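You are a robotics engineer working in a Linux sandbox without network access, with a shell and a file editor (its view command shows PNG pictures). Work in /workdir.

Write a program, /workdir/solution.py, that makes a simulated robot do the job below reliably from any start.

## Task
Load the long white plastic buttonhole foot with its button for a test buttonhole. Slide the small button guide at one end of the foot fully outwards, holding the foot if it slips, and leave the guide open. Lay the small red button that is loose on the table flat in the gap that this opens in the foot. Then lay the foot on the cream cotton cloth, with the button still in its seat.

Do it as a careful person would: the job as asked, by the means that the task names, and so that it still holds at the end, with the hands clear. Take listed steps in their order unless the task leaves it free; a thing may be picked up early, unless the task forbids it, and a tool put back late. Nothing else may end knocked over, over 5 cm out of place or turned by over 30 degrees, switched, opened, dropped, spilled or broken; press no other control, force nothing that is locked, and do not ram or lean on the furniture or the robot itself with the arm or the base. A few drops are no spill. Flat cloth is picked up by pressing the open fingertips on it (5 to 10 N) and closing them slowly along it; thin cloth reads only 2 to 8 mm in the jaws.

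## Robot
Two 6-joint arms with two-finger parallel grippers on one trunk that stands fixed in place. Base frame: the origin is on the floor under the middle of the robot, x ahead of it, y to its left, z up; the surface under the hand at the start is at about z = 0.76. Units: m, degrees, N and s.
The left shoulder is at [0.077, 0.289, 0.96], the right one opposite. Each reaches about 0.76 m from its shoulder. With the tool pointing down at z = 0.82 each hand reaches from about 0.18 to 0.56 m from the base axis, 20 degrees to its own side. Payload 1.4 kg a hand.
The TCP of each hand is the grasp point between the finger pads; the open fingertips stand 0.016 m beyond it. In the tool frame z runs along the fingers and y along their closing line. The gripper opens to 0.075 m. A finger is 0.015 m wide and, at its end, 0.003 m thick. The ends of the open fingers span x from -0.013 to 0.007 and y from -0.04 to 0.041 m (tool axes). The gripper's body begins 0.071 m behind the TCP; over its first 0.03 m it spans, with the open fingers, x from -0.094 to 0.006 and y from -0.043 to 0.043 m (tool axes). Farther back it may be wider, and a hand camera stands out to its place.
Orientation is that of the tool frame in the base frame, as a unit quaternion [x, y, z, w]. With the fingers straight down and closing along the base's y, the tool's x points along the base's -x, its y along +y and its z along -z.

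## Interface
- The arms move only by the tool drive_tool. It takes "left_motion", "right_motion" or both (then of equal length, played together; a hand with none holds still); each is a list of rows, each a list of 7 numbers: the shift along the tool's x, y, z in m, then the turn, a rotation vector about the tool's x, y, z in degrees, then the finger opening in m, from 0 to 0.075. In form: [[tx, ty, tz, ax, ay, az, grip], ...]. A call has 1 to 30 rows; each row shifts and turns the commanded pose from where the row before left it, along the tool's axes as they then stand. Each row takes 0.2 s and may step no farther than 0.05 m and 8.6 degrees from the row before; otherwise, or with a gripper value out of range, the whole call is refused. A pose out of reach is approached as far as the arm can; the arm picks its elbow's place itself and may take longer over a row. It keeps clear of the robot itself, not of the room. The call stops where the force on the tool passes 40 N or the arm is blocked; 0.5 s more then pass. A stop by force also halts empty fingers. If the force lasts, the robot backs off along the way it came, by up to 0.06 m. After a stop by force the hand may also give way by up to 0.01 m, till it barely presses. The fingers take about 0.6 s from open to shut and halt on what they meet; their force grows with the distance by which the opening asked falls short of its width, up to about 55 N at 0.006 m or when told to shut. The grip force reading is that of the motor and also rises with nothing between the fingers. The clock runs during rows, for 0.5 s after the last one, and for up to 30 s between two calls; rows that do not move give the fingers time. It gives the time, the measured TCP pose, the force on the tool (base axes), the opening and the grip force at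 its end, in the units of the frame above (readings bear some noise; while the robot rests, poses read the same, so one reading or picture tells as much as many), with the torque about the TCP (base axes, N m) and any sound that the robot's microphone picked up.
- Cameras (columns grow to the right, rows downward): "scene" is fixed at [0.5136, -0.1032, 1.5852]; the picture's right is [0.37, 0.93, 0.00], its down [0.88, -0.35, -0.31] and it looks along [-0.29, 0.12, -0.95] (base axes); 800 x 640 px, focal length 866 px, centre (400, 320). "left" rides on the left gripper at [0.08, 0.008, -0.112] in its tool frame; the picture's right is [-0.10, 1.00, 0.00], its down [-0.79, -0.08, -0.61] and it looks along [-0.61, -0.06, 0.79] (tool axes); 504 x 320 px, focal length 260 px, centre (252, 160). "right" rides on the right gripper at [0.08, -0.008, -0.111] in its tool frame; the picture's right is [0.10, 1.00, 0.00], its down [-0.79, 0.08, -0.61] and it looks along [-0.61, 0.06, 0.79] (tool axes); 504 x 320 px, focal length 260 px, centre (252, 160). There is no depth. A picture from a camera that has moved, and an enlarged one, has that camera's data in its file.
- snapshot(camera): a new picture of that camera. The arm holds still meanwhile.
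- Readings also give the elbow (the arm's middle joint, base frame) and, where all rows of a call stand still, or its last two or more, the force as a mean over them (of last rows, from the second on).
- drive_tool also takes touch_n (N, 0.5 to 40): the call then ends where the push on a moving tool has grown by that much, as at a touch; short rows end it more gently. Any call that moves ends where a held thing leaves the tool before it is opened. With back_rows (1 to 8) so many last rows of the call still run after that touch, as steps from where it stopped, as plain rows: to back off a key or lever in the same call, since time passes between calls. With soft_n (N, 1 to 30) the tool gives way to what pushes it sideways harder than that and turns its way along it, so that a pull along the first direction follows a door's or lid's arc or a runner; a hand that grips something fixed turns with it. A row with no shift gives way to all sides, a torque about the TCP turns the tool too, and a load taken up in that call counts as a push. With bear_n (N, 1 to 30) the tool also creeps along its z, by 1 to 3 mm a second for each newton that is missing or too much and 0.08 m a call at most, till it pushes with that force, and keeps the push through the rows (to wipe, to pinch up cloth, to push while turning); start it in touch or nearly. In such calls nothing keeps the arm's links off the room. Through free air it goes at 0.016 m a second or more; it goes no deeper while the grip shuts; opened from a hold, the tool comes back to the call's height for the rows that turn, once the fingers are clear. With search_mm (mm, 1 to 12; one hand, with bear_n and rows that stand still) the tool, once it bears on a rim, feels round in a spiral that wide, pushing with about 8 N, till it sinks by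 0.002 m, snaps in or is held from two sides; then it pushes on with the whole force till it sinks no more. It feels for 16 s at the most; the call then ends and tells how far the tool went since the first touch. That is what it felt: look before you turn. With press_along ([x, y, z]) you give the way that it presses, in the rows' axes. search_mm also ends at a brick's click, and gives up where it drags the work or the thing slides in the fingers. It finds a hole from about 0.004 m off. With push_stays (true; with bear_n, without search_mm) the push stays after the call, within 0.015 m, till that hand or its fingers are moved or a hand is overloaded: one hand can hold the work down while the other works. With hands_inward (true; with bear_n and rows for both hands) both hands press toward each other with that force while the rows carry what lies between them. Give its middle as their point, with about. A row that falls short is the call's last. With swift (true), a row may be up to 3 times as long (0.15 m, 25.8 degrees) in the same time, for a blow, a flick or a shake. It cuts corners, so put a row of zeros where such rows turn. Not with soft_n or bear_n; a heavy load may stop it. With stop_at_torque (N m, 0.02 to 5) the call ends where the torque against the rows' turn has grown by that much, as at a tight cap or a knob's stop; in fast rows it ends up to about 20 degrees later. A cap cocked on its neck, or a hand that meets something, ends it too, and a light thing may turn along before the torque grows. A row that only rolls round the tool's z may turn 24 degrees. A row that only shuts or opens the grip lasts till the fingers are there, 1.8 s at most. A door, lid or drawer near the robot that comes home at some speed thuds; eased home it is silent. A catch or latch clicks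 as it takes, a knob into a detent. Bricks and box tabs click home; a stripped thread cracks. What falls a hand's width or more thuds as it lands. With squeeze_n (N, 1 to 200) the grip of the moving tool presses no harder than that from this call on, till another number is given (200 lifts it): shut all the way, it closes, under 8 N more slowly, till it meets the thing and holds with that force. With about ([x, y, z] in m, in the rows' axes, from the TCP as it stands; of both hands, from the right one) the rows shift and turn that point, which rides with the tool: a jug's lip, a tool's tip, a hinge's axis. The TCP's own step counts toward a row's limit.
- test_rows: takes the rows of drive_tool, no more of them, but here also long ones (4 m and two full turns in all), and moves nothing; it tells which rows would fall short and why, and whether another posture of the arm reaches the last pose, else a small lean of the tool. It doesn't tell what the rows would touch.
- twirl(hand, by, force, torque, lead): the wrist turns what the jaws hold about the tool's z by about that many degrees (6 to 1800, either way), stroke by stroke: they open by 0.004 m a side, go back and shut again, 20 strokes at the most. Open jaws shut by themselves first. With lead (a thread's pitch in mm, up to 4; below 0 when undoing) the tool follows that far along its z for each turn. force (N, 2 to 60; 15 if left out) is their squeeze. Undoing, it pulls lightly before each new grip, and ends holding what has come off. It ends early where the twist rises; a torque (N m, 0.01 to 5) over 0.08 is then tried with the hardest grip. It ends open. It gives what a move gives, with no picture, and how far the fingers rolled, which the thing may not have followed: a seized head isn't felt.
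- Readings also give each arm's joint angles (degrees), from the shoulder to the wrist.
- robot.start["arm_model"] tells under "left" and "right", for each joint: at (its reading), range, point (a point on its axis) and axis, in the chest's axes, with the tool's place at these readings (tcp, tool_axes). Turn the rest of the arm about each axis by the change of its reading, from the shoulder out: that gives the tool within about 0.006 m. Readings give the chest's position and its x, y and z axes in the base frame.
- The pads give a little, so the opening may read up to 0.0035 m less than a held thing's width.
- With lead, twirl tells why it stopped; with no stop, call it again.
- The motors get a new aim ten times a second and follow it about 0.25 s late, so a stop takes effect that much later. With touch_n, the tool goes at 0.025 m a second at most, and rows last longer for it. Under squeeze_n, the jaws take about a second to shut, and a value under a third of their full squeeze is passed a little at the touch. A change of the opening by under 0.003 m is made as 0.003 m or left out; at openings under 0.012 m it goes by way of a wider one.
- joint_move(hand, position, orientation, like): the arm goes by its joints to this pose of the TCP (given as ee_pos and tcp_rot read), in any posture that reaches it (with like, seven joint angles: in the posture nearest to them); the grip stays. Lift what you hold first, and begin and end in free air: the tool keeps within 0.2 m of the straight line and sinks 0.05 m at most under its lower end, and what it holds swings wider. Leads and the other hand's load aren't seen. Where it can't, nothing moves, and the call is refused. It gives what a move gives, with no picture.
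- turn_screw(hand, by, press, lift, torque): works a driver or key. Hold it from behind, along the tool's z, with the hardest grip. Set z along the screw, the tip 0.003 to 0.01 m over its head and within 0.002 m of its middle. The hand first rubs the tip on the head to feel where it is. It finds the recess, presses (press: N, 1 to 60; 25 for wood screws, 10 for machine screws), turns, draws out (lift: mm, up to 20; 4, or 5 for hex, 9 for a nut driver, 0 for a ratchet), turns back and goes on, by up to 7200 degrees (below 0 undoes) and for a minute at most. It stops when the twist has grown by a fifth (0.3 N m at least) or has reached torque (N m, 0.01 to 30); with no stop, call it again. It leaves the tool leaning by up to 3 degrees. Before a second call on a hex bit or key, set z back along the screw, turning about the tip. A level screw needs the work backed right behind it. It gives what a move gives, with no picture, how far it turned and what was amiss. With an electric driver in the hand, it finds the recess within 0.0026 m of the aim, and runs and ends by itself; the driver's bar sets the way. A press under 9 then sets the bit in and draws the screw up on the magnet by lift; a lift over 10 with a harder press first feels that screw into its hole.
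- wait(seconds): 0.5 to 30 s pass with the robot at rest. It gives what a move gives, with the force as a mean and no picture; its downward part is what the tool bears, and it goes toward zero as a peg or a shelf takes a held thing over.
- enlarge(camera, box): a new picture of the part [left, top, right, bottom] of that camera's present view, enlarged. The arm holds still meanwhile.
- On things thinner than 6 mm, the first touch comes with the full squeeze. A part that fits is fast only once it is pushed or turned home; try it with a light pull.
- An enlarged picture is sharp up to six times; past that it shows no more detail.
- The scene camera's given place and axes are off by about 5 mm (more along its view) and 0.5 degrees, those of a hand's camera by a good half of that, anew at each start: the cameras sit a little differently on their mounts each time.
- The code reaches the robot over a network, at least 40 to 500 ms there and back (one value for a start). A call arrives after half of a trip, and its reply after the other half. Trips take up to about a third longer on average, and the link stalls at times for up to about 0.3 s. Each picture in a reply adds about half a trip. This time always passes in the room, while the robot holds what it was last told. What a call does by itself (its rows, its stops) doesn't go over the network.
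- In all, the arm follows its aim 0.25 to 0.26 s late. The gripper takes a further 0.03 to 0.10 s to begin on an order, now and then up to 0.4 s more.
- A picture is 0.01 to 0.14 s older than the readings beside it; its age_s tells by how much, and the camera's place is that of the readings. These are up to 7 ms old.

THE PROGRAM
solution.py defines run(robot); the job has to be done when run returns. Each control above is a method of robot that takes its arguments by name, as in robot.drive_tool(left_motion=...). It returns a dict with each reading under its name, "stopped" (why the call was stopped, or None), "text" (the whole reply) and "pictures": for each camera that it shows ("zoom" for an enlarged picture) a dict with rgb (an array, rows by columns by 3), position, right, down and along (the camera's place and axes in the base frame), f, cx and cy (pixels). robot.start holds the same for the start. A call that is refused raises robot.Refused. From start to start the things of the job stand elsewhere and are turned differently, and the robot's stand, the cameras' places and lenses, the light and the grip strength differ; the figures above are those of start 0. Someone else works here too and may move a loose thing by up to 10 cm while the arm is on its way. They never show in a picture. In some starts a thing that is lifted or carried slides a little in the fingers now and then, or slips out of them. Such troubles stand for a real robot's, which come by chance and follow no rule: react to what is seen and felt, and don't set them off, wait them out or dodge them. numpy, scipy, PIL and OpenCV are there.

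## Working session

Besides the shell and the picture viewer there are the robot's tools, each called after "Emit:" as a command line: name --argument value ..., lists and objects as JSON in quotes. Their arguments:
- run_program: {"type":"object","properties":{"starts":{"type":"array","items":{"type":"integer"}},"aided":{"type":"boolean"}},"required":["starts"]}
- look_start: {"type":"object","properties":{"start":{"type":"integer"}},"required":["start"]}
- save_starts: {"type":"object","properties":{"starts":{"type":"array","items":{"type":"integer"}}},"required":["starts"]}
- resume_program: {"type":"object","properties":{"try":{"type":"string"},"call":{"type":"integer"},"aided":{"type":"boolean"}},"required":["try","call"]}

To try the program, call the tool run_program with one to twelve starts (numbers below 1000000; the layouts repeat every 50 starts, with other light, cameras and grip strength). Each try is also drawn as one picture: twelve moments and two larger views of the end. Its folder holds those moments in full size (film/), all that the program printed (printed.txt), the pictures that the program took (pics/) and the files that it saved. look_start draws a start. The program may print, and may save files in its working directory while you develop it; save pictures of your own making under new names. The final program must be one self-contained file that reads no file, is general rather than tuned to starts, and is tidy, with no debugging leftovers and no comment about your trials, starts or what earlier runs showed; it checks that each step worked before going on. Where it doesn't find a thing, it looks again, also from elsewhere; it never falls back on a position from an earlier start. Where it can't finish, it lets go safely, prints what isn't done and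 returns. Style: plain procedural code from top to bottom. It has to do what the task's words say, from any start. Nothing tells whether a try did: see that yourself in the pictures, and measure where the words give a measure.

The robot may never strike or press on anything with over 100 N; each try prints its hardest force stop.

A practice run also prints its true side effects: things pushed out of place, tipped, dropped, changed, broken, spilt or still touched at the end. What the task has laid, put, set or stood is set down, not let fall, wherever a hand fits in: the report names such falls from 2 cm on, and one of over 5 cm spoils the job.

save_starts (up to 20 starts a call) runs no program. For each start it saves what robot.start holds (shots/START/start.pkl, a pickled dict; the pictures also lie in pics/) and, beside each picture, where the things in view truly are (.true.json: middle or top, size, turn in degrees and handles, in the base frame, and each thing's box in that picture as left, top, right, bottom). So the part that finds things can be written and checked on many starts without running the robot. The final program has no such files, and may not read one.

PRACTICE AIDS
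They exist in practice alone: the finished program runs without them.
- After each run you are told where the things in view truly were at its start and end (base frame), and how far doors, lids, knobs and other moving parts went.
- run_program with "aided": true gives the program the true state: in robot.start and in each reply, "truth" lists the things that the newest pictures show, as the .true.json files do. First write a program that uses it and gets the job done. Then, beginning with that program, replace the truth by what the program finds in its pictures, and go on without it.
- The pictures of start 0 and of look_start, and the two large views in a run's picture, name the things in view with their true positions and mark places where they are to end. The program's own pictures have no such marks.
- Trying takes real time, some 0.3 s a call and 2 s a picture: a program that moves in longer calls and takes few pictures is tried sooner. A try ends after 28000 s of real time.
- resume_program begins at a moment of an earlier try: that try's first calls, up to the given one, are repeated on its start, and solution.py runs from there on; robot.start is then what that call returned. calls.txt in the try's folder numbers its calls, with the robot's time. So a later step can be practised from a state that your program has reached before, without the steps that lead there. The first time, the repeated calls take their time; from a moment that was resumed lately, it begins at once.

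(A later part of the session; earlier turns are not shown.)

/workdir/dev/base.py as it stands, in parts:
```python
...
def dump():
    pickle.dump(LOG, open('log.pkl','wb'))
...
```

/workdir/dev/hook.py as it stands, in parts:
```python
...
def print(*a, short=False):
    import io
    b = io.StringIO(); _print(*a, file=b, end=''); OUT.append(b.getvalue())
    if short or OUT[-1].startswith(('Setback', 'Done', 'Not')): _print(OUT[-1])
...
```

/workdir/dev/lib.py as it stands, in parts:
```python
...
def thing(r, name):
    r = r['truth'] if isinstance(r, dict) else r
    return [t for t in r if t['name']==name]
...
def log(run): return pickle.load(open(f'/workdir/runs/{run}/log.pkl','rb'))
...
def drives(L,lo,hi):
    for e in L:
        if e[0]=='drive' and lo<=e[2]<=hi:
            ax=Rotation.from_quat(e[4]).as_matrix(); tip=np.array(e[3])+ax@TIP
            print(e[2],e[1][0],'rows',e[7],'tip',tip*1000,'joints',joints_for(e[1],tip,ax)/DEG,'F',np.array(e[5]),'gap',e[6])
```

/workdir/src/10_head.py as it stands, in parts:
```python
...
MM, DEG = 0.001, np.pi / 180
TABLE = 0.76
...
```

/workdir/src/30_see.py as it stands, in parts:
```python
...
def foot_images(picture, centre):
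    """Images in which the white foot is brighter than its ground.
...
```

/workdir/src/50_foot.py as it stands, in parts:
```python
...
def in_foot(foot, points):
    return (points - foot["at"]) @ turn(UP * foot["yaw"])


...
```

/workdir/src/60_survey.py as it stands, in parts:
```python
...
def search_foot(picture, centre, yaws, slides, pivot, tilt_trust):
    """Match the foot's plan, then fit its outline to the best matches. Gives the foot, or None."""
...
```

```bash
cd /workdir; cat >> dev/lib.py <<'E'
def truths(L,lo,hi):
    for e in L:
        if e[0]=='pic': n,tr=e[4],e[3]
        elif e[0]=='scene': n,tr=e[3],e[2]
        else: continue
        if not tr or not lo<=n<=hi: continue
        f=thing(tr,'white buttonhole foot'); s=thing(tr,'button seat'); g=thing(tr,'button guide plate')
        if not f or not s: continue
        b=min(thing(tr,'small button'),key=lambda b:np.linalg.norm(np.array(b['centre'])-s[0]['top']),default=None)
        F=dict(at=np.array(s[0]['top']),yaw=(f[0]['yaw']+90)*DEG)
        print(' T',n,'foot',f[0]['centre'],f[0]['yaw'],'tilt',f[0]['tilt'],'guide',g and g[0]['now'],'btn',b and (in_foot(F,np.array(b['centre']))*1000,b['tilt']))
E
cat > dev/t.py <<'E'
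exec(open('dev/lib.py').read())
A=log('017_start59'); truths(A,99,132)
for r in ('017_start56','017_start53'):
    A=log(r); i=[k for k,e in enumerate(A) if e[0]=='note' and e[1][0]=='at seat'][-1]
    n=[e for e in A[:i] if e[0]=='pic'][-1][4]; print(r); truths(A,n-1,n+11); drives(A,n-5,n+6)
E
python dev/t.py | cut -c1-150
```

```text
 T 99 foot [0.39, -0.049, 0.764] 86.0 tilt 0 guide 0.028 btn (array([ 1.07, -0.93,  1.  ]), 0)
 T 103 foot [0.389, -0.05, 0.777] 85.0 tilt 0 guide 0.028 btn (array([0.91, 1.08, 1.  ]), 0)
 T 105 foot [0.578, -0.007, 0.771] 131.0 tilt 0 guide 0.028 btn (array([0.66, 0.75, 1.  ]), 0)
 T 108 foot [0.582, -0.005, 0.766] 131.0 tilt 0 guide 0.0265 btn (array([-2.17,  0.56,  2.  ]), 0)
 T 115 foot [0.583, -0.004, 0.765] 131.0 tilt 0 guide 0.0265 btn (array([-1.51,  1.31,  1.  ]), 0)
 T 118 foot [0.583, -0.004, 0.765] 131.0 tilt 0 guide 0.0265 btn (array([-1.51,  1.31,  1.  ]), 0)
 T 119 foot [0.583, -0.004, 0.765] 131.0 tilt 0 guide 0.0265 btn (array([-1.51,  1.31,  1.  ]), 0)
 T 120 foot [0.583, -0.004, 0.765] 131.0 tilt 0 guide 0.0265 btn (array([-1.51,  1.31,  1.  ]), 0)
 T 122 foot [0.583, -0.004, 0.765] 131.0 tilt 0 guide 0.0265 btn (array([-1.51,  1.31,  1.  ]), 0)
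 T 124 foot [0.583, -0.004, 0.765] 131.0 tilt 0 guide 0.0265 btn (array([-1.51,  1.31,  1.  ]), 0)
 T 126 foot [0.585, -0.003, 0.765] 132.0 tilt 0 guide 0.0254 btn (array([-2.16,  0.6 ,  1.  ]), 0)
 T 130 foot [0.585, -0.003, 0.765] 132.0 tilt 0 guide 0.0254 btn (array([-2.16,  0.6 ,  1.  ]), 0)
 T 131 foot [0.585, -0.003, 0.765] 132.0 tilt 0 guide 0.0254 btn (array([-2.16,  0.6 ,  1.  ]), 0)
 T 132 foot [0.585, -0.003, 0.765] 132.0 tilt 0 guide 0.0254 btn (array([-2.16,  0.6 ,  1.  ]), 0)
017_start56
 T 89 foot [0.341, -0.063, 0.765] 29.0 tilt 0 guide 0.0279 btn (array([-1.36, -0.39,  1.  ]), 0)
 T 90 foot [0.341, -0.063, 0.765] 29.0 tilt 0 guide 0.0279 btn (array([-1.36, -0.39,  1.  ]), 0)
 T 99 foot [0.344, -0.061, 0.764] 27.0 tilt 0 guide 0.0278 btn (array([-1.75,  5.38,  1.  ]), 0)
 T 100 foot [0.344, -0.061, 0.764] 27.0 tilt 0 guide 0.0278 btn (array([-1.75,  5.38,  1.  ]), 0)
 T 101 foot [0.344, -0.061, 0.764] 27.0 tilt 0 guide 0.0278 btn (array([-1.75,  5.38,  1.  ]), 0)
86 r rows 4 tip [315.79 -19.93 765.24] joints [ 53.97  43.14  92.65  48.05  -0.98 -62.5 ] F [-1.7 -2.6  3.3] gap 0.0138
87 r rows 4 tip [316.11 -20.4  764.24] joints [ 53.89  43.11  92.94  47.67  -0.97 -62.58] F [0.9 2.5 3.5] gap 0.0138
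88 r rows 4 tip [316.11 -20.4  764.14] joints [ 53.89  43.12  92.94  47.65  -0.97 -62.58] F [1.2 2.6 3.9] gap 0.0138
91 r rows 2 tip [316.31 -20.5  764.34] joints [ 53.86  43.11  92.92  47.69  -0.97 -62.61] F [-0.4  1.   1.1] gap 0.0138
92 r rows 4 tip [316.42 -20.37 764.43] joints [ 53.86  43.02  93.03  47.55  -0.97 -62.61] F [0.6 1.8 0.2] gap 0.0168
93 r rows 4 tip [316.52 -20.37 764.43] joints [ 53.84  43.03  93.01  47.56  -0.97 -62.63] F [0.2 2.3 1. ] gap 0.0198
94 r rows 4 tip [316.52 -20.47 764.43] joints [ 53.83  43.04  93.    47.57  -0.96 -62.49] F [-0.3  1.1 -0.2] gap 0.0228
95 r rows 4 tip [316.42 -20.47 764.43] joints [ 53.85  43.01  93.06  47.54  -0.97 -62.62] F [-0.1  0.1  0.2] gap 0.0258
96 r rows 6 tip [314.67 -22.35 789.94] joints [ 53.9   40.01  91.82  52.12  -0.99 -62.51] F [-0.3 -0.7 -2.2] gap 0.0258
017_start53
 T 153 foot [0.32, -0.026, 0.765] 64.0 tilt 0 guide 0.028 btn (array([ 3.57, -0.48,  1.  ]), 0)
 T 154 foot [0.32, -0.026, 0.765] 64.0 tilt 0 guide 0.028 btn (array([ 3.57, -0.48,  1.  ]), 0)
 T 164 foot [0.317, -0.03, 0.764] 65.0 tilt 0 guide 0.028 btn (array([ 2.6, -3.2,  1. ]), 0)
 T 165 foot [0.317, -0.03, 0.764] 65.0 tilt 0 guide 0.028 btn (array([ 2.6, -3.2,  1. ]), 0)
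150 l rows 4 tip [253.93  -0.64 768.34] joints [-52.2   38.94  99.12  41.54  -3.79 -25.61] F [-1.1  1.7  2.6] gap 0.014
151 l rows 4 tip [253.06  -0.05 766.14] joints [-52.23  39.39  98.98  41.62  -3.83 -25.63] F [ 0.  -0.1  1. ] gap 0.014
152 l rows 4 tip [252.59  -0.13 765.93] joints [-52.38  39.36  99.07  41.55  -3.67 -25.64] F [-1.6  1.4  2.8] gap 0.014
155 l rows 2 tip [252.85  -0.15 766.44] joints [-52.28  39.36  98.96  41.68  -3.83 -25.54] F [-1.1  1.2  0.2] gap 0.014
156 l rows 4 tip [252.95  -0.25 766.44] joints [-52.27  39.38  98.92  41.7   -3.83 -25.54] F [0.2 0.  0.5] gap 0.017
157 l rows 4 tip [252.95  -0.25 766.44] joints [-52.27  39.38  98.92  41.7   -3.83 -25.54] F [-0.3 -0.5  1.4] gap 0.02
158 l rows 4 tip [252.95  -0.15 766.44] joints [-52.26  39.37  98.94  41.69  -3.83 -25.53] F [0.2 0.7 0.4] gap 0.023
159 l rows 4 tip [252.95  -0.15 766.44] joints [-52.26  39.37  98.94  41.69  -3.83 -25.53] F [-0.3  0.5  0.4] gap 0.0259
160 l rows 6 tip [251.68   1.36 793.14] joints [-52.3   36.34  97.19  46.96  -3.78 -25.55] F [-0.8  2.8 -2.1] gap 0.026
```

```bash
cd /workdir; cat > dev/t.py <<'E'
exec(open('dev/lib.py').read())
import os
D=[]
for d in sorted(glob.glob('runs/01[567]_*')):
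    L=log(d[5:])
    for e in L:
        if e[0]=='scene' and 'zoom' in e[1] and e[2]:
            p={k:(np.array(v) if isinstance(v,list) else v) for k,v in e[1]['zoom'].items()}
            f=thing(e[2],'white buttonhole foot'); g=thing(e[2],'button guide plate')
            if not f or not g or p['f']>4500 or p['f']<2000: continue
            D.append((d,e[3],p,f[0],g[0]['now']-0.012))
pickle.dump(D,open('/tmp/D.pkl','wb')); print(len(D))
R=[]
for d,n,p,f,sl in D[::2]:
    s=search_foot(p,np.r_[f['centre'][:2],TABLE],(f['yaw']+90+np.array([-2,0,2]))*DEG,[sl,sl+1e-4],np.array(f['centre']),np.eye(2)/DEG**2)
    if s: R.append((d,n,p,s,sl))
pickle.dump(R,open('/tmp/R.pkl','wb'))
for d,n,p,s,sl in R: print(d[5:],n,'%.1f'%(sl*1000),'%.2f'%((s['slide']-sl)*1000),'%.2f %.2f'%(s['frame_share'],s['guide_share']),'z %.0f'%(s['at'][2]*1000),len(foot_images(p,s['at'])),end=' | ')
E
python dev/t.py
```

```text
171
015_start18 6 0.0 0.22 0.99 0.99 z 760 2 | 015_start18 45 16.0 0.11 0.95 0.96 z 763 1 | 015_start18 86 16.0 0.11 0.95 0.96 z 763 1 | 015_start18 119 16.0 -0.28 1.00 1.00 z 763 2 | 015_start18 166 9.8 0.07 0.99 1.00 z 761 2 | 015_start18 182 9.8 0.08 0.99 1.00 z 761 2 | 015_start4 54 0.0 -0.18 0.99 0.96 z 747 1 | 015_start4 160 15.8 -0.09 1.00 0.96 z 747 2 | 015_start4 196 15.8 -0.30 0.98 0.99 z 750 2 | 015_start4 198 15.8 -0.44 1.00 0.99 z 752 2 | 015_start4 204 15.8 -0.30 0.98 0.99 z 749 2 | 015_start4 206 15.8 -0.44 1.00 0.99 z 752 2 | 016_start18 7 0.0 0.17 0.97 1.00 z 760 1 | 016_start18 96 16.0 0.09 0.94 1.00 z 763 1 | 016_start18 137 16.0 0.10 1.00 1.00 z 761 2 | 016_start19 7 0.0 -0.05 1.00 0.99 z 765 1 | 016_start19 46 16.0 0.03 1.00 0.99 z 765 1 | 016_start19 54 16.0 0.05 0.99 0.96 z 765 2 | 016_start19 92 16.0 0.04 1.00 1.00 z 765 2 | 016_start19 136 16.0 -0.14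 1.00 0.98 z 767 2 | 016_start39 7 0.0 -0.44 1.00 0.89 z 756 1 | 016_start39 42 0.3 -0.11 1.00 1.00 z 755 1 | 016_start39 54 0.3 -0.32 0.99 0.99 z 755 1 | 016_start39 79 0.1 -0.22 1.00 0.60 z 756 1 | 016_start39 104 0.0 -0.30 0.99 0.99 z 756 1 | 016_start39 135 0.4 -0.17 1.00 0.60 z 756 1 | 016_start39 161 0.5 -0.37 1.00 0.99 z 755 1 | 016_start39 191 0.7 -0.20 1.00 0.60 z 756 1 | 017_start39 7 0.0 -0.46 1.00 0.93 z 756 1 | 017_start39 64 0.0 -0.16 0.97 0.96 z 755 1 | 017_start39 103 16.0 -0.32 1.00 0.99 z 758 1 | 017_start39 153 16.0 -0.03 0.97 0.96 z 754 1 | 017_start39 192 16.0 -0.41 0.93 1.00 z 756 2 | 017_start51 7 0.0 -0.50 1.00 1.00 z 762 1 | 017_start51 46 16.0 -0.40 1.00 1.00 z 762 1 | 017_start51 96 15.8 -0.43 0.99 1.00 z 762 1 | 017_start51 126 15.8 -0.56 1.00 1.00 z 762 2 | 017_start51 170 15.8 -0.63 0.99 0.99 z 761 2 | 017_start52 7 0.0 -0.36 0.88 1.00 z 757 1 | 017_start52 83 16.0 -0.45 0.91 1.00 z 757 1 | 017_start52 119 16.0 -0.70 1.00 0.99 z 756 2 | 017_start53 22 0.0 -0.52 0.99 1.00 z 762 1 | 017_start53 78 0.0 -0.41 1.00 1.00 z 761 1 | 017_start53 247 16.0 -0.15 1.00 0.98 z 760 2 | 017_start55 7 0.0 -0.65 0.99 1.00 z 764 1 | 017_start55 47 16.0 -0.42 1.00 0.99 z 763 1 | 017_start55 94 15.8 -0.50 0.99 1.00 z 763 1 | 017_start55 125 15.8 -0.74 1.00 1.00 z 762 2 | 017_start55 171 15.8 -0.47 1.00 1.00 z 761 2 | 017_start56 7 0.0 -0.34 1.00 0.95 z 753 1 | 017_start56 53 16.0 -0.31 1.00 0.98 z 753 1 | 017_start56 101 15.8 -0.32 1.00 0.98 z 753 1 | 017_start56 136 15.8 -0.31 1.00 0.98 z 753 1 | 017_start56 175 15.8 -0.22 1.00 1.00 z 753 2 | 017_start58 7 0.0 0.05 1.00 0.99 z 760 1 | 017_start58 43 16.0 0.06 1.00 0.99 z 760 1 | 017_start58 87 15.7 0.09 1.00 1.00 z 760 1 | 017_start58 126 15.7 -0.35 1.00 0.98 z 763 2 | 017_start59 7 0.0 -0.46 1.00 1.00 z 759 1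 | 017_start59 42 16.0 -0.46 1.00 0.93 z 760 2 | 017_start59 83 16.0 -0.42 1.00 0.99 z 760 2 | 017_start59 120 14.5 0.00 0.99 1.00 z 759 2 | 017_start59 132 13.4 0.05 1.00 1.00 z 759 2 | 017_start59 141 13.4 0.05 1.00 1.00 z 759 2 | 
```

```bash
cd /workdir && cat mk.sh && wc -l src/*.py && cat src/10_head.py src/20_arm.py
```

```text
#!/bin/bash
cd /workdir; cat src/[1-8]*.py dev/hook.py "$@" > solution.py
   91 src/10_head.py
  202 src/20_arm.py
  147 src/30_see.py
   89 src/40_close.py
  137 src/50_foot.py
   97 src/60_survey.py
  395 src/70_steps.py
   73 src/80_run.py
 1231 total
"""Load a buttonhole foot with its button and lay it on the cloth.

The shut fingertips go into the gap between the foot's fixed jaw and its button guide and
open there: one finger holds the foot, the other slides the guide out. Then the button is
pinched by its rim and set into the gap, and the foot is carried level to the cloth.
Lengths are in metres, angles in radians, unless a name or a comment says otherwise.
"""
import itertools

import cv2
import numpy as np
from scipy.ndimage import gaussian_filter1d, map_coordinates
from scipy.optimize import least_squares
from scipy.spatial.transform import Rotation

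MM, DEG = 0.001, np.pi / 180
TABLE = 0.76
UP = np.array([0.0, 0.0, 1.0])
SIDE = {"left": 1, "right": -1}

# The foot in its own frame: origin under the frame's middle, x toward the guide, z up.
# Each box is (x from, to, y from, to, z from, to) in mm.
FRAME_BOXES = [
    (-53.5, 53.5, 7.55, 10.4, 0, 4.7),         # rails
    (-53.5, 53.5, -10.4, -7.55, 0, 4.7),
    (-53.5, -39.7, -10.3, 10.3, 0.8, 4.5),     # toe
    (-36.6, -17.6, -7.55, 7.55, 0.7, 1.6),     # carriage
    (19.4, 53.5, -7.55, 7.55, 0, 1.1),         # floor
    (51.0, 54.9, -7.8, 7.8, 3, 8.2),           # fixed jaw
    (4.55, 8.75, 10.4, 13.95, 0.6, 8.75),      # fixed tab
]
GUIDE_BOXES = [
    (31.0, 67.1, -7.25, 7.25, 1.65, 2.85),     # tongue
    (64.8, 71.55, -8.75, 8.75, 0, 8.9),        # block
    (26.6, 31.5, 6.0, 14.0, 5.1, 8.6),         # sliding tab
]
JAW_X, SHUT_GAP, TRAVEL = 53.5 * MM, 12 * MM, 16 * MM
SEAT = np.array([66.5, 0, 3]) * MM
BUTTON_RADIUS, BUTTON_HEIGHT = 7.5 * MM, 3 * MM
CLOTH_SIZE = np.array([0.147, 0.128])
HOLDS = (-12 * MM, 26 * MM)                    # where the rails are free of tabs, the guide open
FOOT_ENDS, FOOT_WIDTH = np.array([[-53.5, 0, 0], [87.5, 0, 0]]) * MM, 20.8 * MM
WORK_MIDDLE, WORK_HALF = np.array([0.43, 0.03, TABLE]), 0.27
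STEPS = ["open the button guide", "seat the button", "lay the foot on the cloth"]
ROUNDS = 14

# The arm. Its pose is taken at the middle of the fingers' flat ends, the "tip".
TIP = np.array([0, 0, 0.016])
WRIST = np.array([-0.044, 0, -0.1823])         # the wrist's centre from the tip, tool axes
UPPER_ARM, FOREARM, WRIST_LINK, ELBOW_OFFSET = 0.264, 0.2522, 0.074, 13.76 * DEG
JOINT_PLAY = np.array([0.2, 0.6, 0.2, 0.2, 0.35, 0.35]) * DEG
JOINT_STIFFNESS = np.array([80, 80, 80, 40, 10, 10])      # N m a radian
FINGER_CORNER = np.array([6.0, 2.76, -0.7]) * MM          # from the middle of its pad's end
FINGER_HULLS = [
    [(6.5, -1, 0.5), (6.5, 3.5, 0.5), (-6, -1, 0.5), (-6, 3.5, 0.5),
     (7.5, -1, -34), (7.5, 11, -34), (-36, -1, -34)],
    [(7.5, -1, -34), (7.5, 11, -34), (-36, -1, -34), (8, -1, -80), (8, 33, -76), (-65, -1, -68)],
]
OPEN, CARRY_HEIGHT = 0.075, 17 * MM
GENTLY = 4                                     # a squeeze in N at which the fingers move slowly


class Setback(Exception):
    """A step did not work; the scene has to be looked at again."""


def turn(vector):
    return Rotation.from_rotvec(vector).as_matrix()


def turn_of(matrix):
    return Rotation.from_matrix(matrix).as_rotvec()


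def heading(yaw):
    return np.array([np.cos(yaw), np.sin(yaw), 0.0])


def wrap(angle):
    return (angle + np.pi) % (2 * np.pi) - np.pi


def pointing_down(yaw, lean=0.0):
    """Tool axes with the camera facing along yaw and the fingers leaning that way."""
    return turn(UP * yaw) @ turn([0, np.pi - lean, 0])


def yaw_of(axes):
    return np.arctan2(-axes[0, 1], axes[1, 1])


# ---------------------------------------------------------------- moving an arm

def joints_for(name, tip, axes):
    """Base, shoulder, elbow, wrist pitch, wrist swing and roll angles for a pose."""
    wrist = tip + axes @ WRIST - [0.06, 0.3 * SIDE[name], 0.96]
    base = np.arctan2(wrist[1], wrist[0])
    out, along = heading(base), axes[:, 2]
    pitch = np.arctan2(-along[2], along @ out)
    far = wrist @ out - 0.02 - WRIST_LINK * np.cos(pitch)
    high = wrist[2] + WRIST_LINK * np.sin(pitch)
    bend = np.arccos(np.clip((far ** 2 + high ** 2 - UPPER_ARM ** 2 - FOREARM ** 2)
                             / (2 * UPPER_ARM * FOREARM), -1, 1))
    shoulder = np.arctan2(far, high) - np.arctan2(FOREARM * np.sin(bend),
                                                  UPPER_ARM + FOREARM * np.cos(bend))
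    elbow = bend + ELBOW_OFFSET
    unrolled = -np.sin(pitch) * out - np.cos(pitch) * UP
    return np.array([base, shoulder, elbow, pitch + np.pi / 2 - shoulder - elbow,
                     np.arcsin(along @ np.cross(UP, out)),
                     np.arctan2(np.cross(unrolled, axes[:, 0]) @ along, unrolled @ axes[:, 0])])


def pose_for(name, joints):
    base, shoulder, elbow, wrist_pitch, swing, roll = joints
    out = heading(base)
    forearm, pitch = shoulder + elbow - ELBOW_OFFSET, shoulder + elbow + wrist_pitch - np.pi / 2
    link = np.cos(pitch) * out - np.sin(pitch) * UP
    wrist = ([0.06, 0.3 * SIDE[name], 0.96] + 0.02 * out + WRIST_LINK * link
             + UPPER_ARM * (np.sin(shoulder) * out + np.cos(shoulder) * UP)
             + FOREARM * (np.sin(forearm) * out + np.cos(forearm) * UP))
    along = np.cos(swing) * link + np.sin(swing) * np.cross(UP, out)
    across = turn(along * roll) @ (-np.sin(pitch) * out - np.cos(pitch) * UP)
    axes = np.column_stack([across, np.cross(along, across), along])
    return wrist - axes @ WRIST, axes


def outward(hand, place):
    """The heading from the arm's base to a place."""
    return np.arctan2(place[1] - 0.3 * SIDE[hand["name"]], place[0] - 0.06)


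def take_reading(hand, reply):
    name = hand["name"]
    axes = Rotation.from_quat(reply[name + "_tcp_rot"]).as_matrix()
    hand["tip"], hand["read_axes"] = reply[name + "_ee_pos"] + axes @ TIP, axes
    hand["joints"] = joints_for(name, hand["tip"], axes)
    hand["gap"], hand["posture"] = reply[name + "_finger_gap"], reply[name + "_joint angles"]


def new_hand(robot, name):
    """All that is known of an arm. Skew, shift and mount are errors that are learnt by sight."""
    hand = {"robot": robot, "name": name, "grip": OPEN, "taken_from": None, "astray": False, "margin": 2,
            "skew": np.zeros(3), "skew_trust": np.eye(2) / (4 * DEG) ** 2,
            "shift": np.zeros(3), "calibrated": False}
    take_reading(hand, robot.start)
    hand["aim"] = hand["joints"]
    hand["lens"], axes = robot.snapshot(camera=name)["pictures"][name], hand["read_axes"]
    hand["mount"] = (axes.T @ (hand["lens"]["position"] - hand["tip"]),
                     axes.T @ camera_axes(hand["lens"]))
    return hand


def skew_turn(hand, tip, axes):
    """The turn from the tool axes as read to the true ones; it is fixed in the arm's plane."""
    return turn(turn(UP * outward(hand, tip + axes @ WRIST)) @ hand["skew"])


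def true_axes(hand):
    return skew_turn(hand, hand["tip"], hand["read_axes"]) @ hand["read_axes"]


def joints_to_reach(hand, tip, axes):
    return joints_for(hand["name"], tip, skew_turn(hand, tip, axes).T @ axes)


def leeway(hand, tip, axes):
    """What is left to the nearest limit: mm to full stretch or the trunk, degrees to a stop."""
    axes = skew_turn(hand, tip, axes).T @ axes
    _, _, elbow, pitch, swing, roll = joints_for(hand["name"], tip, axes)
    slack = (UPPER_ARM + FOREARM) * (1 - np.cos((elbow - ELBOW_OFFSET) / 2)) - 5 * MM
    return min(slack / MM, ((tip + axes @ WRIST)[0] - 0.25) / MM,
               3 * (86 - abs(pitch) / DEG), 60 - abs(swing) / DEG, 2 * (114 - abs(roll) / DEG))


def out_of_reach(hand, what):
    """The setback of a place that was too far; the hand keeps farther from its limits hereafter."""
    hand["margin"] += 3
    return Setback(f"{what} lies out of the {hand['name']} hand's reach")


def drive(hand, aims, grip=None, **options):
    """Play a list of joint aims as rows of tool steps."""
    name = hand["name"]
    hand["grip"] = hand["grip"] if grip is None else float(grip)
    for first in range(0, len(aims), 30):
        rows = []
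        for aim in aims[first:first + 30]:
            (tip0, axes0), (tip1, axes1) = pose_for(name, hand["aim"]), pose_for(name, aim)
            shift = axes0.T @ (tip1 - axes1 @ TIP - tip0) + TIP
            rows.append([*shift.tolist(), *(turn_of(axes0.T @ axes1) / DEG).tolist(), hand["grip"]])
            hand["aim"] = aim
        reply = hand["robot"].drive_tool(**{name + "_motion": rows}, **options)
        take_reading(hand, reply)
        if (reply["stopped"] or "out of reach" in reply["text"]
                or np.abs(hand["joints"] - hand["aim"]).max() > 8 * DEG):
            hand["aim"], hand["astray"] = hand["joints"], True
            if reply["stopped"]:
                raise Setback(f"the {name} arm stopped: {reply['stopped']}")
            raise out_of_reach(hand, "a pose")


def straight_path(hand, tip, axes, step, angle_step):
    """Joint angles along a straight line, turning about the vertical the way the wrist allows."""
    tip0, axes0 = hand["tip"], true_axes(hand)
    start, end = joints_to_reach(hand, tip0, axes0), joints_to_reach(hand, tip, axes)
    by_joints = (end[0] - end[5]) - (start[0] - start[5])
    swing = by_joints + wrap(yaw_of(axes) - yaw_of(axes0) - by_joints)
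    tilt = turn_of(axes0.T @ turn(-UP * swing) @ axes)
    count = int(max(2, np.linalg.norm(tip - tip0) / step + 1,
                    (abs(swing) + np.linalg.norm(tilt)) / angle_step + 1))
    return [joints_to_reach(hand, tip0 + (tip - tip0) * t,
                            turn(UP * swing * t) @ axes0 @ turn(tilt * t))
            for t in np.linspace(0, 1, count + 1)]


def move(hand, tip, axes=None, grip=None, step=0.03, angle_step=6 * DEG):
    """Go straight to a pose. Each joint is aimed past its place by its frictional play."""
    axes = true_axes(hand) if axes is None else axes
    path = straight_path(hand, np.asarray(tip, float), axes, step, angle_step)
    lead, aims = hand["aim"] - path[0], []
    for before, after in zip(path, path[1:]):
        share = np.clip(np.abs(after - before) / (0.1 * DEG), 0, 1)
        wanted = lead + share * (np.sign(after - before) * JOINT_PLAY - lead)
        wanted = wanted.clip(-1.4 * JOINT_PLAY, 1.4 * JOINT_PLAY)
        lead = lead + np.clip(wanted - lead, -0.8 * DEG, 0.8 * DEG)
        aims.append(after + lead)
    drive(hand, aims, grip)


def tip_jacobian(hand):
    return np.column_stack([(pose_for(hand["name"], hand["joints"] + 1e-4 * unit)[0] - hand["tip"])
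                            / 1e-4 for unit in np.eye(6)])


def is_near(hand, tip, level, upright):
    miss = tip - hand["tip"]
    return np.hypot(*miss[:2]) < level and abs(miss[2]) < upright


def settle(hand, tip, level=0.8 * MM, upright=1.5 * MM, tries=8):
    """Trim the tip's place with base, shoulder and wrist till the readings agree with it."""
    used = [0, 1, 3]
    for _ in range(tries):
        if is_near(hand, tip, level, upright):
            return
        jacobian, aim = tip_jacobian(hand), hand["aim"].copy()
        for j, need in zip(used, np.linalg.solve(jacobian[:, used], tip - hand["tip"])):
            if abs(need) * np.linalg.norm(jacobian[:, j]) > (0.7 * upright if j == 1 else 0.3 * MM):
                way = np.sign(need)
                lead = np.clip(way * (aim[j] - hand["joints"][j]), 0.8 * JOINT_PLAY[j], 1.2 * DEG)
                aim[j] = hand["joints"][j] + 0.8 * need + way * lead
        drive(hand, [(hand["aim"] + aim) / 2, aim])


def press_down(hand, newtons):
    """Load the joints so that the tip presses straight down, beyond their friction."""
    torques = tip_jacobian(hand).T @ (-newtons * UP)
    aim = hand["aim"].copy()
    aim[1:4] = hand["joints"][1:4] + torques[1:4] / JOINT_STIFFNESS[1:4]
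    aim[1:3] += np.sign(torques[1:3]) * JOINT_PLAY[1:3]
    drive(hand, [hand["aim"] + (aim - hand["aim"]) * t for t in (0.3, 0.6, 1, 1)])


def relax(hand):
    """Take the load off the joints; friction keeps them where they are."""
    drive(hand, [(hand["aim"] + hand["joints"]) / 2, hand["joints"]])


def set_grip(hand, grip, squeeze=200):
    drive(hand, [hand["aim"]] * 4, grip, squeeze_n=squeeze)


def rise(hand, height, step=0.03):
    """Go straight up to a height over the table."""
    level = TABLE + hand["shift"][2] + height
    if hand["tip"][2] < level - 3 * MM:
        move(hand, [*hand["tip"][:2], level], step=step)


def park(hand):
    """Rise, then draw back to the arm's own side, out of the scene camera's view."""
    side = SIDE[hand["name"]]
    tip, axes = np.array([0.27, 0.38 * side, TABLE + 0.17]), pointing_down(side * 20 * DEG)
    if not is_near(hand, tip, 0.03, 0.03):
        rise(hand, 0.05)
        move(hand, tip, axes, OPEN)
    if hand["astray"]:
        take_reading(hand, hand["robot"].joint_move(
            hand=hand["name"], position=(tip - axes @ TIP).tolist(),
            orientation=Rotation.from_matrix(axes).as_quat().tolist(), like=list(hand["posture"])))
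        hand["aim"], hand["astray"] = joints_for(hand["name"], tip, axes), False
```

```bash
cd /workdir && cat src/30_see.py src/40_close.py src/50_foot.py
```

```text
# ---------------------------------------------------------------- pictures

def camera_axes(picture):
    return np.column_stack([picture["right"], picture["down"], picture["along"]])


def project(picture, points):
    local = (np.asarray(points) - picture["position"]) @ camera_axes(picture)
    depth = np.maximum(local[..., 2:], 1e-3)
    return picture["f"] * local[..., :2] / depth + [picture["cx"], picture["cy"]]


def in_frame(picture, pixels, border=0):
    height, width = picture["rgb"].shape[:2]
    return ((pixels > border) & (pixels < [width - border, height - border])).all(-1)


def top_view(picture, image, centre, half, cell):
    """The image as seen from straight above, round a point: values, validity, cell centres."""
    steps = np.arange(-round(half / cell), round(half / cell) + 1) * cell
    grid = centre + np.stack([*np.meshgrid(steps, steps), np.zeros((len(steps),) * 2)], -1)
    pixels = project(picture, grid)
    shrink = cell * picture["f"] / np.linalg.norm(centre - picture["position"])
    image = cv2.GaussianBlur(np.float32(image), (0, 0), max(0.4 * shrink, 0.3))
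    view = cv2.remap(image, np.float32(pixels - 0.5), None, cv2.INTER_LINEAR)
    valid = in_frame(picture, pixels, 1)
    if "hidden" in picture:
        valid &= cv2.remap(picture["hidden"], np.float32(pixels), None, cv2.INTER_NEAREST) == 0
    return view, valid, grid


def stencil(rectangles, yaw, half, cell):
    """The share of each cell that is covered by rectangles (x from, to, y from, to)."""
    size, fine = 2 * round(half / cell) + 1, 4
    mask = np.zeros((size * fine, size * fine), np.uint8)
    for x0, x1, y0, y1 in rectangles:
        corners = np.array([[x0, y0], [x1, y0], [x1, y1], [x0, y1]]) @ turn(UP * yaw)[:2, :2].T
        pixels = (corners / cell + size / 2) * fine - 0.5
        cv2.fillConvexPoly(mask, np.int32(np.round(pixels * 16)), 1, shift=4)
    return cv2.resize(np.float32(mask), (size, size), interpolation=cv2.INTER_AREA)


def correlate(image, kernel):
    return cv2.filter2D(np.float32(image), -1, kernel, borderType=cv2.BORDER_CONSTANT)


def match_shape(view, valid, shape, around):
    """Normalised correlation of a shape, within its surround, over the valid cells."""
    seen = view * valid
    count = np.maximum(correlate(valid, around), 1)
    area, total = correlate(valid, shape), correlate(seen, around)
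    shape_spread = correlate(valid, shape ** 2) - area ** 2 / count
    view_spread = correlate(seen ** 2, around) - total ** 2 / count
    score = (correlate(seen, shape) - area * total / count) / np.sqrt(
        np.maximum(shape_spread, 1e-3) * (np.maximum(view_spread, 0) + 100 * count))
    return score * np.clip(area / (0.75 * shape.sum()), 0, 1)


def is_cream(rgb):
    red, green, blue = np.moveaxis(rgb + 1, -1, 0)
    return (blue < 1.03 * green) & (blue > 0.68 * green) & (red < 1.25 * green)


def find_cloth(picture):
    """The cream cloth's middle and heading, or None."""
    cell = 3 * MM
    view, valid, grid = top_view(picture, picture["rgb"], WORK_MIDDLE, WORK_HALF + 0.1, cell)
    cream = view[..., 1] * is_cream(view)
    inner = np.outer(CLOTH_SIZE, [-0.5, 0.5])
    outer = inner + [-0.018, 0.018]
    best = (0.0, None, 0.0)
    for yaw in np.arange(-90, 90, 3) * DEG:
        score = match_shape(cream, valid, stencil([inner.ravel()], yaw, 0.125, cell),
                            stencil([outer.ravel()], yaw, 0.125, cell))
        if score.max() > best[0]:
            best = (score.max(), grid.reshape(-1, 3)[score.argmax()], yaw)
    score, middle, yaw = best
    return {"at": middle, "yaw": yaw, "score": score} if score > 0.7 else None


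def is_over_cloth(cloth, points, border):
    local = (np.asarray(points) - cloth["at"]) @ turn(UP * cloth["yaw"])
    return (np.abs(local[..., :2]) < CLOTH_SIZE / 2 - border).all(-1)


def foot_images(picture, centre):
    """Images in which the white foot is brighter than its ground.

    The blue channel serves on the dark table; on the cloth, the blue beyond what its cream has.
    """
    _, green, blue = np.moveaxis(np.float32(picture["rgb"]), -1, 0)
    view, valid, _ = top_view(picture, picture["rgb"], centre, 0.07, 2 * MM)
    cream = view[valid & is_cream(view) & (view[..., 1] > 80)]
    if len(cream) <= 0.3 * valid.sum():
        return [blue]
    tint = np.percentile(cream[:, 2] / cream[:, 1], 35)
    return [blue, cv2.GaussianBlur(4 * (blue - tint * green) + 40, (0, 0), 0.7).clip(0, 255)]


def foot_boxes(slide):
    guide = np.array(GUIDE_BOXES) * MM + [slide, slide, 0, 0, 0, 0]
    return np.vstack([np.array(FRAME_BOXES) * MM, guide]).reshape(-1, 3, 2)


def match_foot(picture, image, centre, half, yaws, slides):
    """The best matches of the foot's plan, one for each yaw and slide: (score, place, yaw, slide)."""
    cell = 1.5 * MM
    view, valid, grid = top_view(picture, image, centre + 3 * MM * UP, half + 0.1, cell)
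    disc = cv2.getStructuringElement(cv2.MORPH_ELLIPSE, (23, 23))
    ground = cv2.morphologyEx(np.float32(np.where(valid, view, 255)), cv2.MORPH_OPEN, disc)
    view = np.clip((view - ground) * 200 / np.maximum(270 - ground, 60), 0, None)
    allowed = np.abs(grid - centre)[..., :2].max(-1) <= half
    found = []
    for yaw, slide in itertools.product(yaws, slides):
        shape = stencil(foot_boxes(slide)[:, :2].reshape(-1, 4), yaw, 0.1, cell)
        around = stencil([(-0.061, 0.096, -0.018, 0.02)], yaw, 0.1, cell)
        score = match_shape(view, valid, cv2.GaussianBlur(shape, (0, 0), 0.6), around) * allowed
        found.append((score.max(), grid.reshape(-1, 3)[score.argmax()] - 3 * MM * UP, yaw, slide))
    return sorted(found, key=lambda match: -match[0])


def red_mask(rgb):
    """Where the colour is the button's red, be it in the light or in the shade."""
    red, green, blue = np.moveaxis(cv2.GaussianBlur(np.float32(rgb), (0, 0), 0.8), -1, 0)
    return np.uint8((red > 1.7 * green + 8) & (blue < 1.25 * green + 10) & (green < 1.35 * blue + 8))


def red_spots(picture):
    """The places of red patches of a small button's size."""
    cell = 0.7 * MM
    view, valid, grid = top_view(picture, picture["rgb"], WORK_MIDDLE + 2 * MM * UP, WORK_HALF, cell)
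    spots = []
    for contour in cv2.findContours(red_mask(view) * valid, cv2.RETR_EXTERNAL, cv2.CHAIN_APPROX_NONE)[0]:
        (column, row), radius = cv2.minEnclosingCircle(contour)
        area = cv2.contourArea(cv2.convexHull(contour)) * cell ** 2
        if 0.7 < radius * cell / BUTTON_RADIUS < 1.25 and area > 1.3 * BUTTON_RADIUS ** 2:
            spots.append(grid[0, 0] + np.array([column, row, 0]) * cell - 2 * MM * UP)
    return spots


def cluttered(picture):
    """Points of the work area, and for each whether it shows anything but the bare table."""
    view, valid, grid = top_view(picture, picture["rgb"], WORK_MIDDLE, WORK_HALF + 0.04, 3 * MM)
    bare = cv2.medianBlur(np.uint8(np.where(valid[..., None], view, np.median(view[valid], 0))), 99)
    return grid[valid], (view - bare).max(-1)[valid] > 28


# ---------------------------------------------------------------- close looks

def enlarge(robot, camera, whole, points, border):
    """An enlarged picture round some points, as placed by a whole picture of that camera."""
    size = np.array(whole["rgb"].shape[1::-1])
    pixels = project(whole, points).clip(0, size)
    low, high = pixels.min(0) - border, pixels.max(0) + border
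    span = np.round(size * np.clip(((high - low) / size).max(), 1 / 6, 1))
    corner = np.clip(np.round((low + high - span) / 2), 0, size - span)
    box = [int(value) for value in (*corner, *(corner + span))]
    return dict(robot.enlarge(camera=camera, box=box)["pictures"]["zoom"])


def placed(picture, tip, axes, mount):
    """The picture with the camera's place that follows from a tool pose and a mount."""
    right, down, along = (axes @ mount[1]).T
    return dict(picture, position=tip + axes @ mount[0], right=right, down=down, along=along)


def rays(picture, pixels):
    flat = (np.asarray(pixels, float) - [picture["cx"], picture["cy"]]) / picture["f"]
    return np.concatenate([flat, np.ones_like(flat[..., :1])], -1) @ camera_axes(picture).T


def hand_picture(hand, points=None, border=36):
    """A new picture of the hand's camera, whole or enlarged, with the gripper marked as hidden."""
    robot, name, tip, axes = hand["robot"], hand["name"], hand["tip"], true_axes(hand)
    if points is None:
        picture = robot.snapshot(camera=name)["pictures"][name]
    else:
        picture = enlarge(robot, name, placed(hand["lens"], tip, axes, hand["mount"]), points, border)
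    picture = placed(picture, tip, axes, hand["mount"])
    hidden = np.zeros(picture["rgb"].shape[:2], np.uint8)
    hidden[max(0, int(picture["cy"] + 0.3 * picture["f"])):] = 1
    for side, hull in itertools.product((-1, 1), FINGER_HULLS):
        corners = (np.array(hull) * MM + [0, hand["gap"] / 2, 0]) * [1, side, 1]
        pixels = project(picture, tip + corners @ axes.T)
        cv2.fillConvexPoly(hidden, cv2.convexHull(np.int32(pixels)), 1)
    return dict(picture, hidden=hidden)


def fingertip_corner(picture, outline_pixels, gap, side):
    """Where a finger's outer edge meets its end, if that is on this outline; in the tool's frame."""
    ray = rays(picture, outline_pixels[in_frame(picture, outline_pixels, 2)])
    edge = picture["position"] + ray * (FINGER_CORNER[0] - picture["position"][0]) / ray[:, :1]
    out, along = side * edge[:, 1] - gap / 2 - FINGER_CORNER[1], edge[:, 2]
    near = (np.abs(out) < min(0.011, gap / 2 + 0.002)) & (np.abs(along) < 0.022)
    if near.sum() < 100:
        return None
    end = along[near].max()
    apex = out[near & (along > end - 0.5 * MM)].mean()
    flank = (out > apex) & (out < apex + 6 * MM) & (along < end - 4 * MM) & (along > end - 14 * MM)
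    if flank.sum() < 50 or end > 0.018:
        return None
    line = np.polyfit(along[flank] - end, out[flank], 1)
    if np.std(np.polyval(line, along[flank] - end) - out[flank]) > 0.1 * MM:
        return None
    return [FINGER_CORNER[0], side * (gap / 2 + FINGER_CORNER[1] + line[1]), end]


def fingertip_pixels(picture, gap):
    """Both fingertips' corners in a picture that is placed in the tool's frame, or None."""
    grey = cv2.GaussianBlur(cv2.resize(np.float32(picture["rgb"][..., 1]), None, fx=3, fy=3,
                                       interpolation=cv2.INTER_CUBIC), (0, 0), 1.5)
    dark = np.uint8(grey < (np.percentile(grey, 3) + np.percentile(grey, 65)) / 2)
    outlines = [(contour[:, 0] + 0.5) / 3
                for contour in cv2.findContours(dark, cv2.RETR_EXTERNAL, cv2.CHAIN_APPROX_NONE)[0]]
    corners = [corner for side in (-1, 1) for pixels in outlines
               if (corner := fingertip_corner(picture, pixels, gap, side))]
    return project(picture, corners) if len(corners) == 2 else None


def fit_mount(hand, sightings):
    """The camera's place on the hand from (picture, gap, fingertip corners), or None."""
    def mount(change):
        return hand["mount"][0] + change[:3] * MM, hand["mount"][1] @ turn(change[3:] * DEG)

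    def misses(change):
        found = [change[:3] / 5, change[3:] / 0.4]
        for picture, gap, pixels in sightings:
            corners = (FINGER_CORNER + [0, gap / 2, 0]) * [[1, -1, 1], [1, 1, 1]]
            in_tool = placed(picture, np.zeros(3), np.eye(3), mount(change))
            found.append((project(in_tool, corners) - pixels).ravel() / 0.3)
        return np.concatenate(found)

    result = least_squares(misses, np.zeros(6))
    return mount(result.x) if np.abs(result.fun).max() < 4 else None


# ---------------------------------------------------------------- measuring the foot

def outline(boxes, eye):
    """Points on the outline of a set of boxes as seen from the eye: box, point, outward normal."""
    found = []
    for index, box in enumerate(boxes):
        for a in range(3):
            i, j = (a + 1) % 3, (a + 2) % 3
            steps = np.arange(box[a, 0] + 1.2 * MM, box[a, 1] - 1.2 * MM, 0.7 * MM)
            for si, sj in itertools.product((0, 1), (0, 1)):
                if ((eye[i] > box[i, si]) == si) == ((eye[j] > box[j, sj]) == sj):
                    continue
                points, outward = np.zeros((len(steps), 3)), np.zeros(3)
                points[:, a], points[:, i], points[:, j] = steps, box[i, si], box[j, sj]
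                outward[i], outward[j] = si - 0.5, sj - 0.5
                normals = np.cross(np.eye(3)[a], points - eye)
                normals *= (np.sign(normals @ outward) / np.linalg.norm(normals, axis=1))[:, None]
                found.append(np.column_stack([np.full(len(steps), index), points, normals]))
    found = np.vstack(found)
    for beside in (0.2 * MM, 1 * MM):
        ray = found[:, 1:4] + beside * found[:, 4:] - eye
        reach = (boxes - eye[:, None]) / (ray[:, None, :, None] + 1e-12)
        found = found[(reach.min(3).max(2) >= reach.max(3).min(2)).all(1)]
    return found[:, 0].astype(int), found[:, 1:4], found[:, 4:]


def find_edges(picture, image, points, normals, reach):
    """The bright-to-dark edge nearest each point, along its normal: pixel, direction, usable."""
    pixels = project(picture, points)
    across = project(picture, points + 0.1 * MM * normals) - pixels
    scale = np.linalg.norm(across, axis=1)
    across /= scale[:, None]
    span = max(2.5, reach / (0.1 * MM) * np.median(scale))
    steps = np.arange(-span - 1.5, span + 1.6, 0.5)
    probes = pixels[:, None] + steps[:, None] * across[:, None] - 0.5
    profiles = map_coordinates(image, [probes[..., 1], probes[..., 0]], order=1, mode="nearest")
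    fall = -2 * gaussian_filter1d(profiles, 1.6, axis=1, order=1)
    # An edge that ends in the dark is favoured over the crease above a shaded side face.
    merit = fall * np.exp(-0.5 * (steps / span) ** 2) / (gaussian_filter1d(profiles, 1.6, axis=1) + 20) ** 2
    is_peak = (fall >= np.roll(fall, 1, 1)) & (fall >= np.roll(fall, -1, 1))
    peak = (is_peak * merit).argmax(1).clip(1, len(steps) - 2)
    before, top, after = (fall[np.arange(len(peak)), peak + k] for k in (-1, 0, 1))
    offset = steps[peak] + 0.25 * np.clip(
        (before - after) / np.minimum(before - 2 * top + after, -1e-6), -2, 2)
    visible = in_frame(picture, pixels, 4)
    if "hidden" in picture:
        visible &= map_coordinates(picture["hidden"], pixels.T[::-1], order=0, mode="nearest") == 0
    return pixels + offset[:, None] * across, across, visible, top > 5


def on_foot(foot, points):
    """Points of the foot's own frame in the base frame."""
    return foot["at"] + np.asarray(points) @ turn(UP * foot["yaw"]).T


def in_foot(foot, points):
    return (points - foot["at"]) @ turn(UP * foot["yaw"])


def distance_from(foot, points):
    """How far each point lies outside the plan of the open foot."""
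    return (np.abs(in_foot(foot, points)[:, :2] - [0.017, 0.002]) - [0.071, 0.012]).max(1)


def fit_foot(picture, image, foot, pivot, tilt_trust, doubts):
    """Fit the foot's outline to a picture, from a guess whose height and slide are off by doubts.

    The picture may be tilted about the pivot. The result tells that tilt, how far it can be
    trusted, and the share of the outline of the frame and of the guide that the picture bears out.
    """
    picture = dict(picture, hidden=picture.get("hidden", 0) | cv2.dilate(red_mask(picture["rgb"]),
                                                                         np.ones((7, 7))))
    guess = np.array([*foot["at"], foot["yaw"], foot["slide"], 0, 0, 0])
    weights = np.diag(1 / np.array([0.01, 0.01, doubts[0], 3 * DEG, doubts[1], 1, 1, 0.15]))
    weights[5:7, 5:7] = np.linalg.cholesky(tilt_trust).T

    def axes_and_origin(state):
        tilt = turn([*state[5:7], 0])
        return tilt @ turn(UP * state[3]), pivot + tilt @ (state[:3] - pivot)

    def misses(state):
        axes, origin = axes_and_origin(state)
        moved = points + np.outer(on_guide, [state[4] - slide, 0, 0])
        return ((project(picture, moved @ axes.T + origin) - edges) * across).sum(1) + state[7]

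    state = guess
    for reach in np.array([3, 2, 1, 0.7]) * MM:
        (axes, origin), slide = axes_and_origin(state), state[4]
        box, points, normals = outline(foot_boxes(slide), axes.T @ (picture["position"] - origin))
        on_guide = box >= len(FRAME_BOXES)
        edges, across, visible, sharp = find_edges(picture, image, points @ axes.T + origin,
                                                   normals @ axes.T, reach)
        if (visible & sharp).sum() < 40:
            return None
        scale = picture["f"] / np.linalg.norm(picture["position"] - origin)
        for _ in range(2):
            weight = visible * sharp / (1 + (misses(state) / (0.3 * reach * scale)) ** 2) ** 0.5
            result = least_squares(
                lambda s: np.r_[misses(s) * weight / (0.8 * MM * scale), weights @ (s - guess)],
                state, x_scale=[MM, MM, MM, DEG, MM, DEG, DEG, 0.3], max_nfev=8)
            state = result.x
    borne = sharp & (np.abs(misses(state)) < 0.5 * MM * scale)
    shares = [(borne & part).sum() / max(part.sum(), 20)
              for part in (visible & ~on_guide, visible & on_guide)]
    spread = np.linalg.inv(result.jac.T @ result.jac)[5:7, 5:7]
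    return {"at": state[:3], "yaw": state[3], "slide": state[4], "tilt": np.r_[state[5:7], 0],
            "tilt_trust": np.linalg.inv(spread + np.eye(2) * (0.5 * DEG) ** 2),
            "frame_share": shares[0], "guide_share": shares[1]}


def fit_button(picture, guess, doubt):
    """Fit the button's outline to the red patch nearest a guess of its underside's middle.

    Its height is off by doubt. Gives its place, or None if there is no such patch.
    """
    outlines = [contour[:, 0] + 0.5 for contour in cv2.findContours(
        red_mask(picture["rgb"]), cv2.RETR_EXTERNAL, cv2.CHAIN_APPROX_NONE)[0]]
    radius = BUTTON_RADIUS * picture["f"] / np.linalg.norm(guess - picture["position"])
    outlines = [o for o in outlines if 0.6 < cv2.minEnclosingCircle(np.float32(o))[1] / radius < 1.4]
    if not outlines:
        return None
    patch = min(outlines, key=lambda o: np.linalg.norm(o.mean(0) - project(picture, guess)))
    ways = np.array([heading(angle) for angle in np.arange(0, 360, 5) * DEG])
    rims = np.vstack([ways * BUTTON_RADIUS + UP * share * BUTTON_HEIGHT for share in (0.1, 0.9)])
    extents = (patch @ ways[:, :2].T).max(0) + 0.5

    def misses(state):
        model = (project(picture, state[:3] + rims) @ ways[:, :2].T).max(0)
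        return (model - extents) / radius + state[3]

    ray = rays(picture, patch.mean(0))
    start = picture["position"] + ray * (guess[2] - picture["position"][2]) / ray[2]
    state = least_squares(lambda s: np.r_[misses(s) / 0.03, (s[2] - guess[2]) / doubt, s[3] / 0.03],
                          np.r_[start, 0], loss="soft_l1", x_scale=[MM, MM, MM, 0.03]).x
    return state[:3] if np.percentile(np.abs(misses(state)), 70) + abs(state[3]) / 3 < 0.1 else None
```

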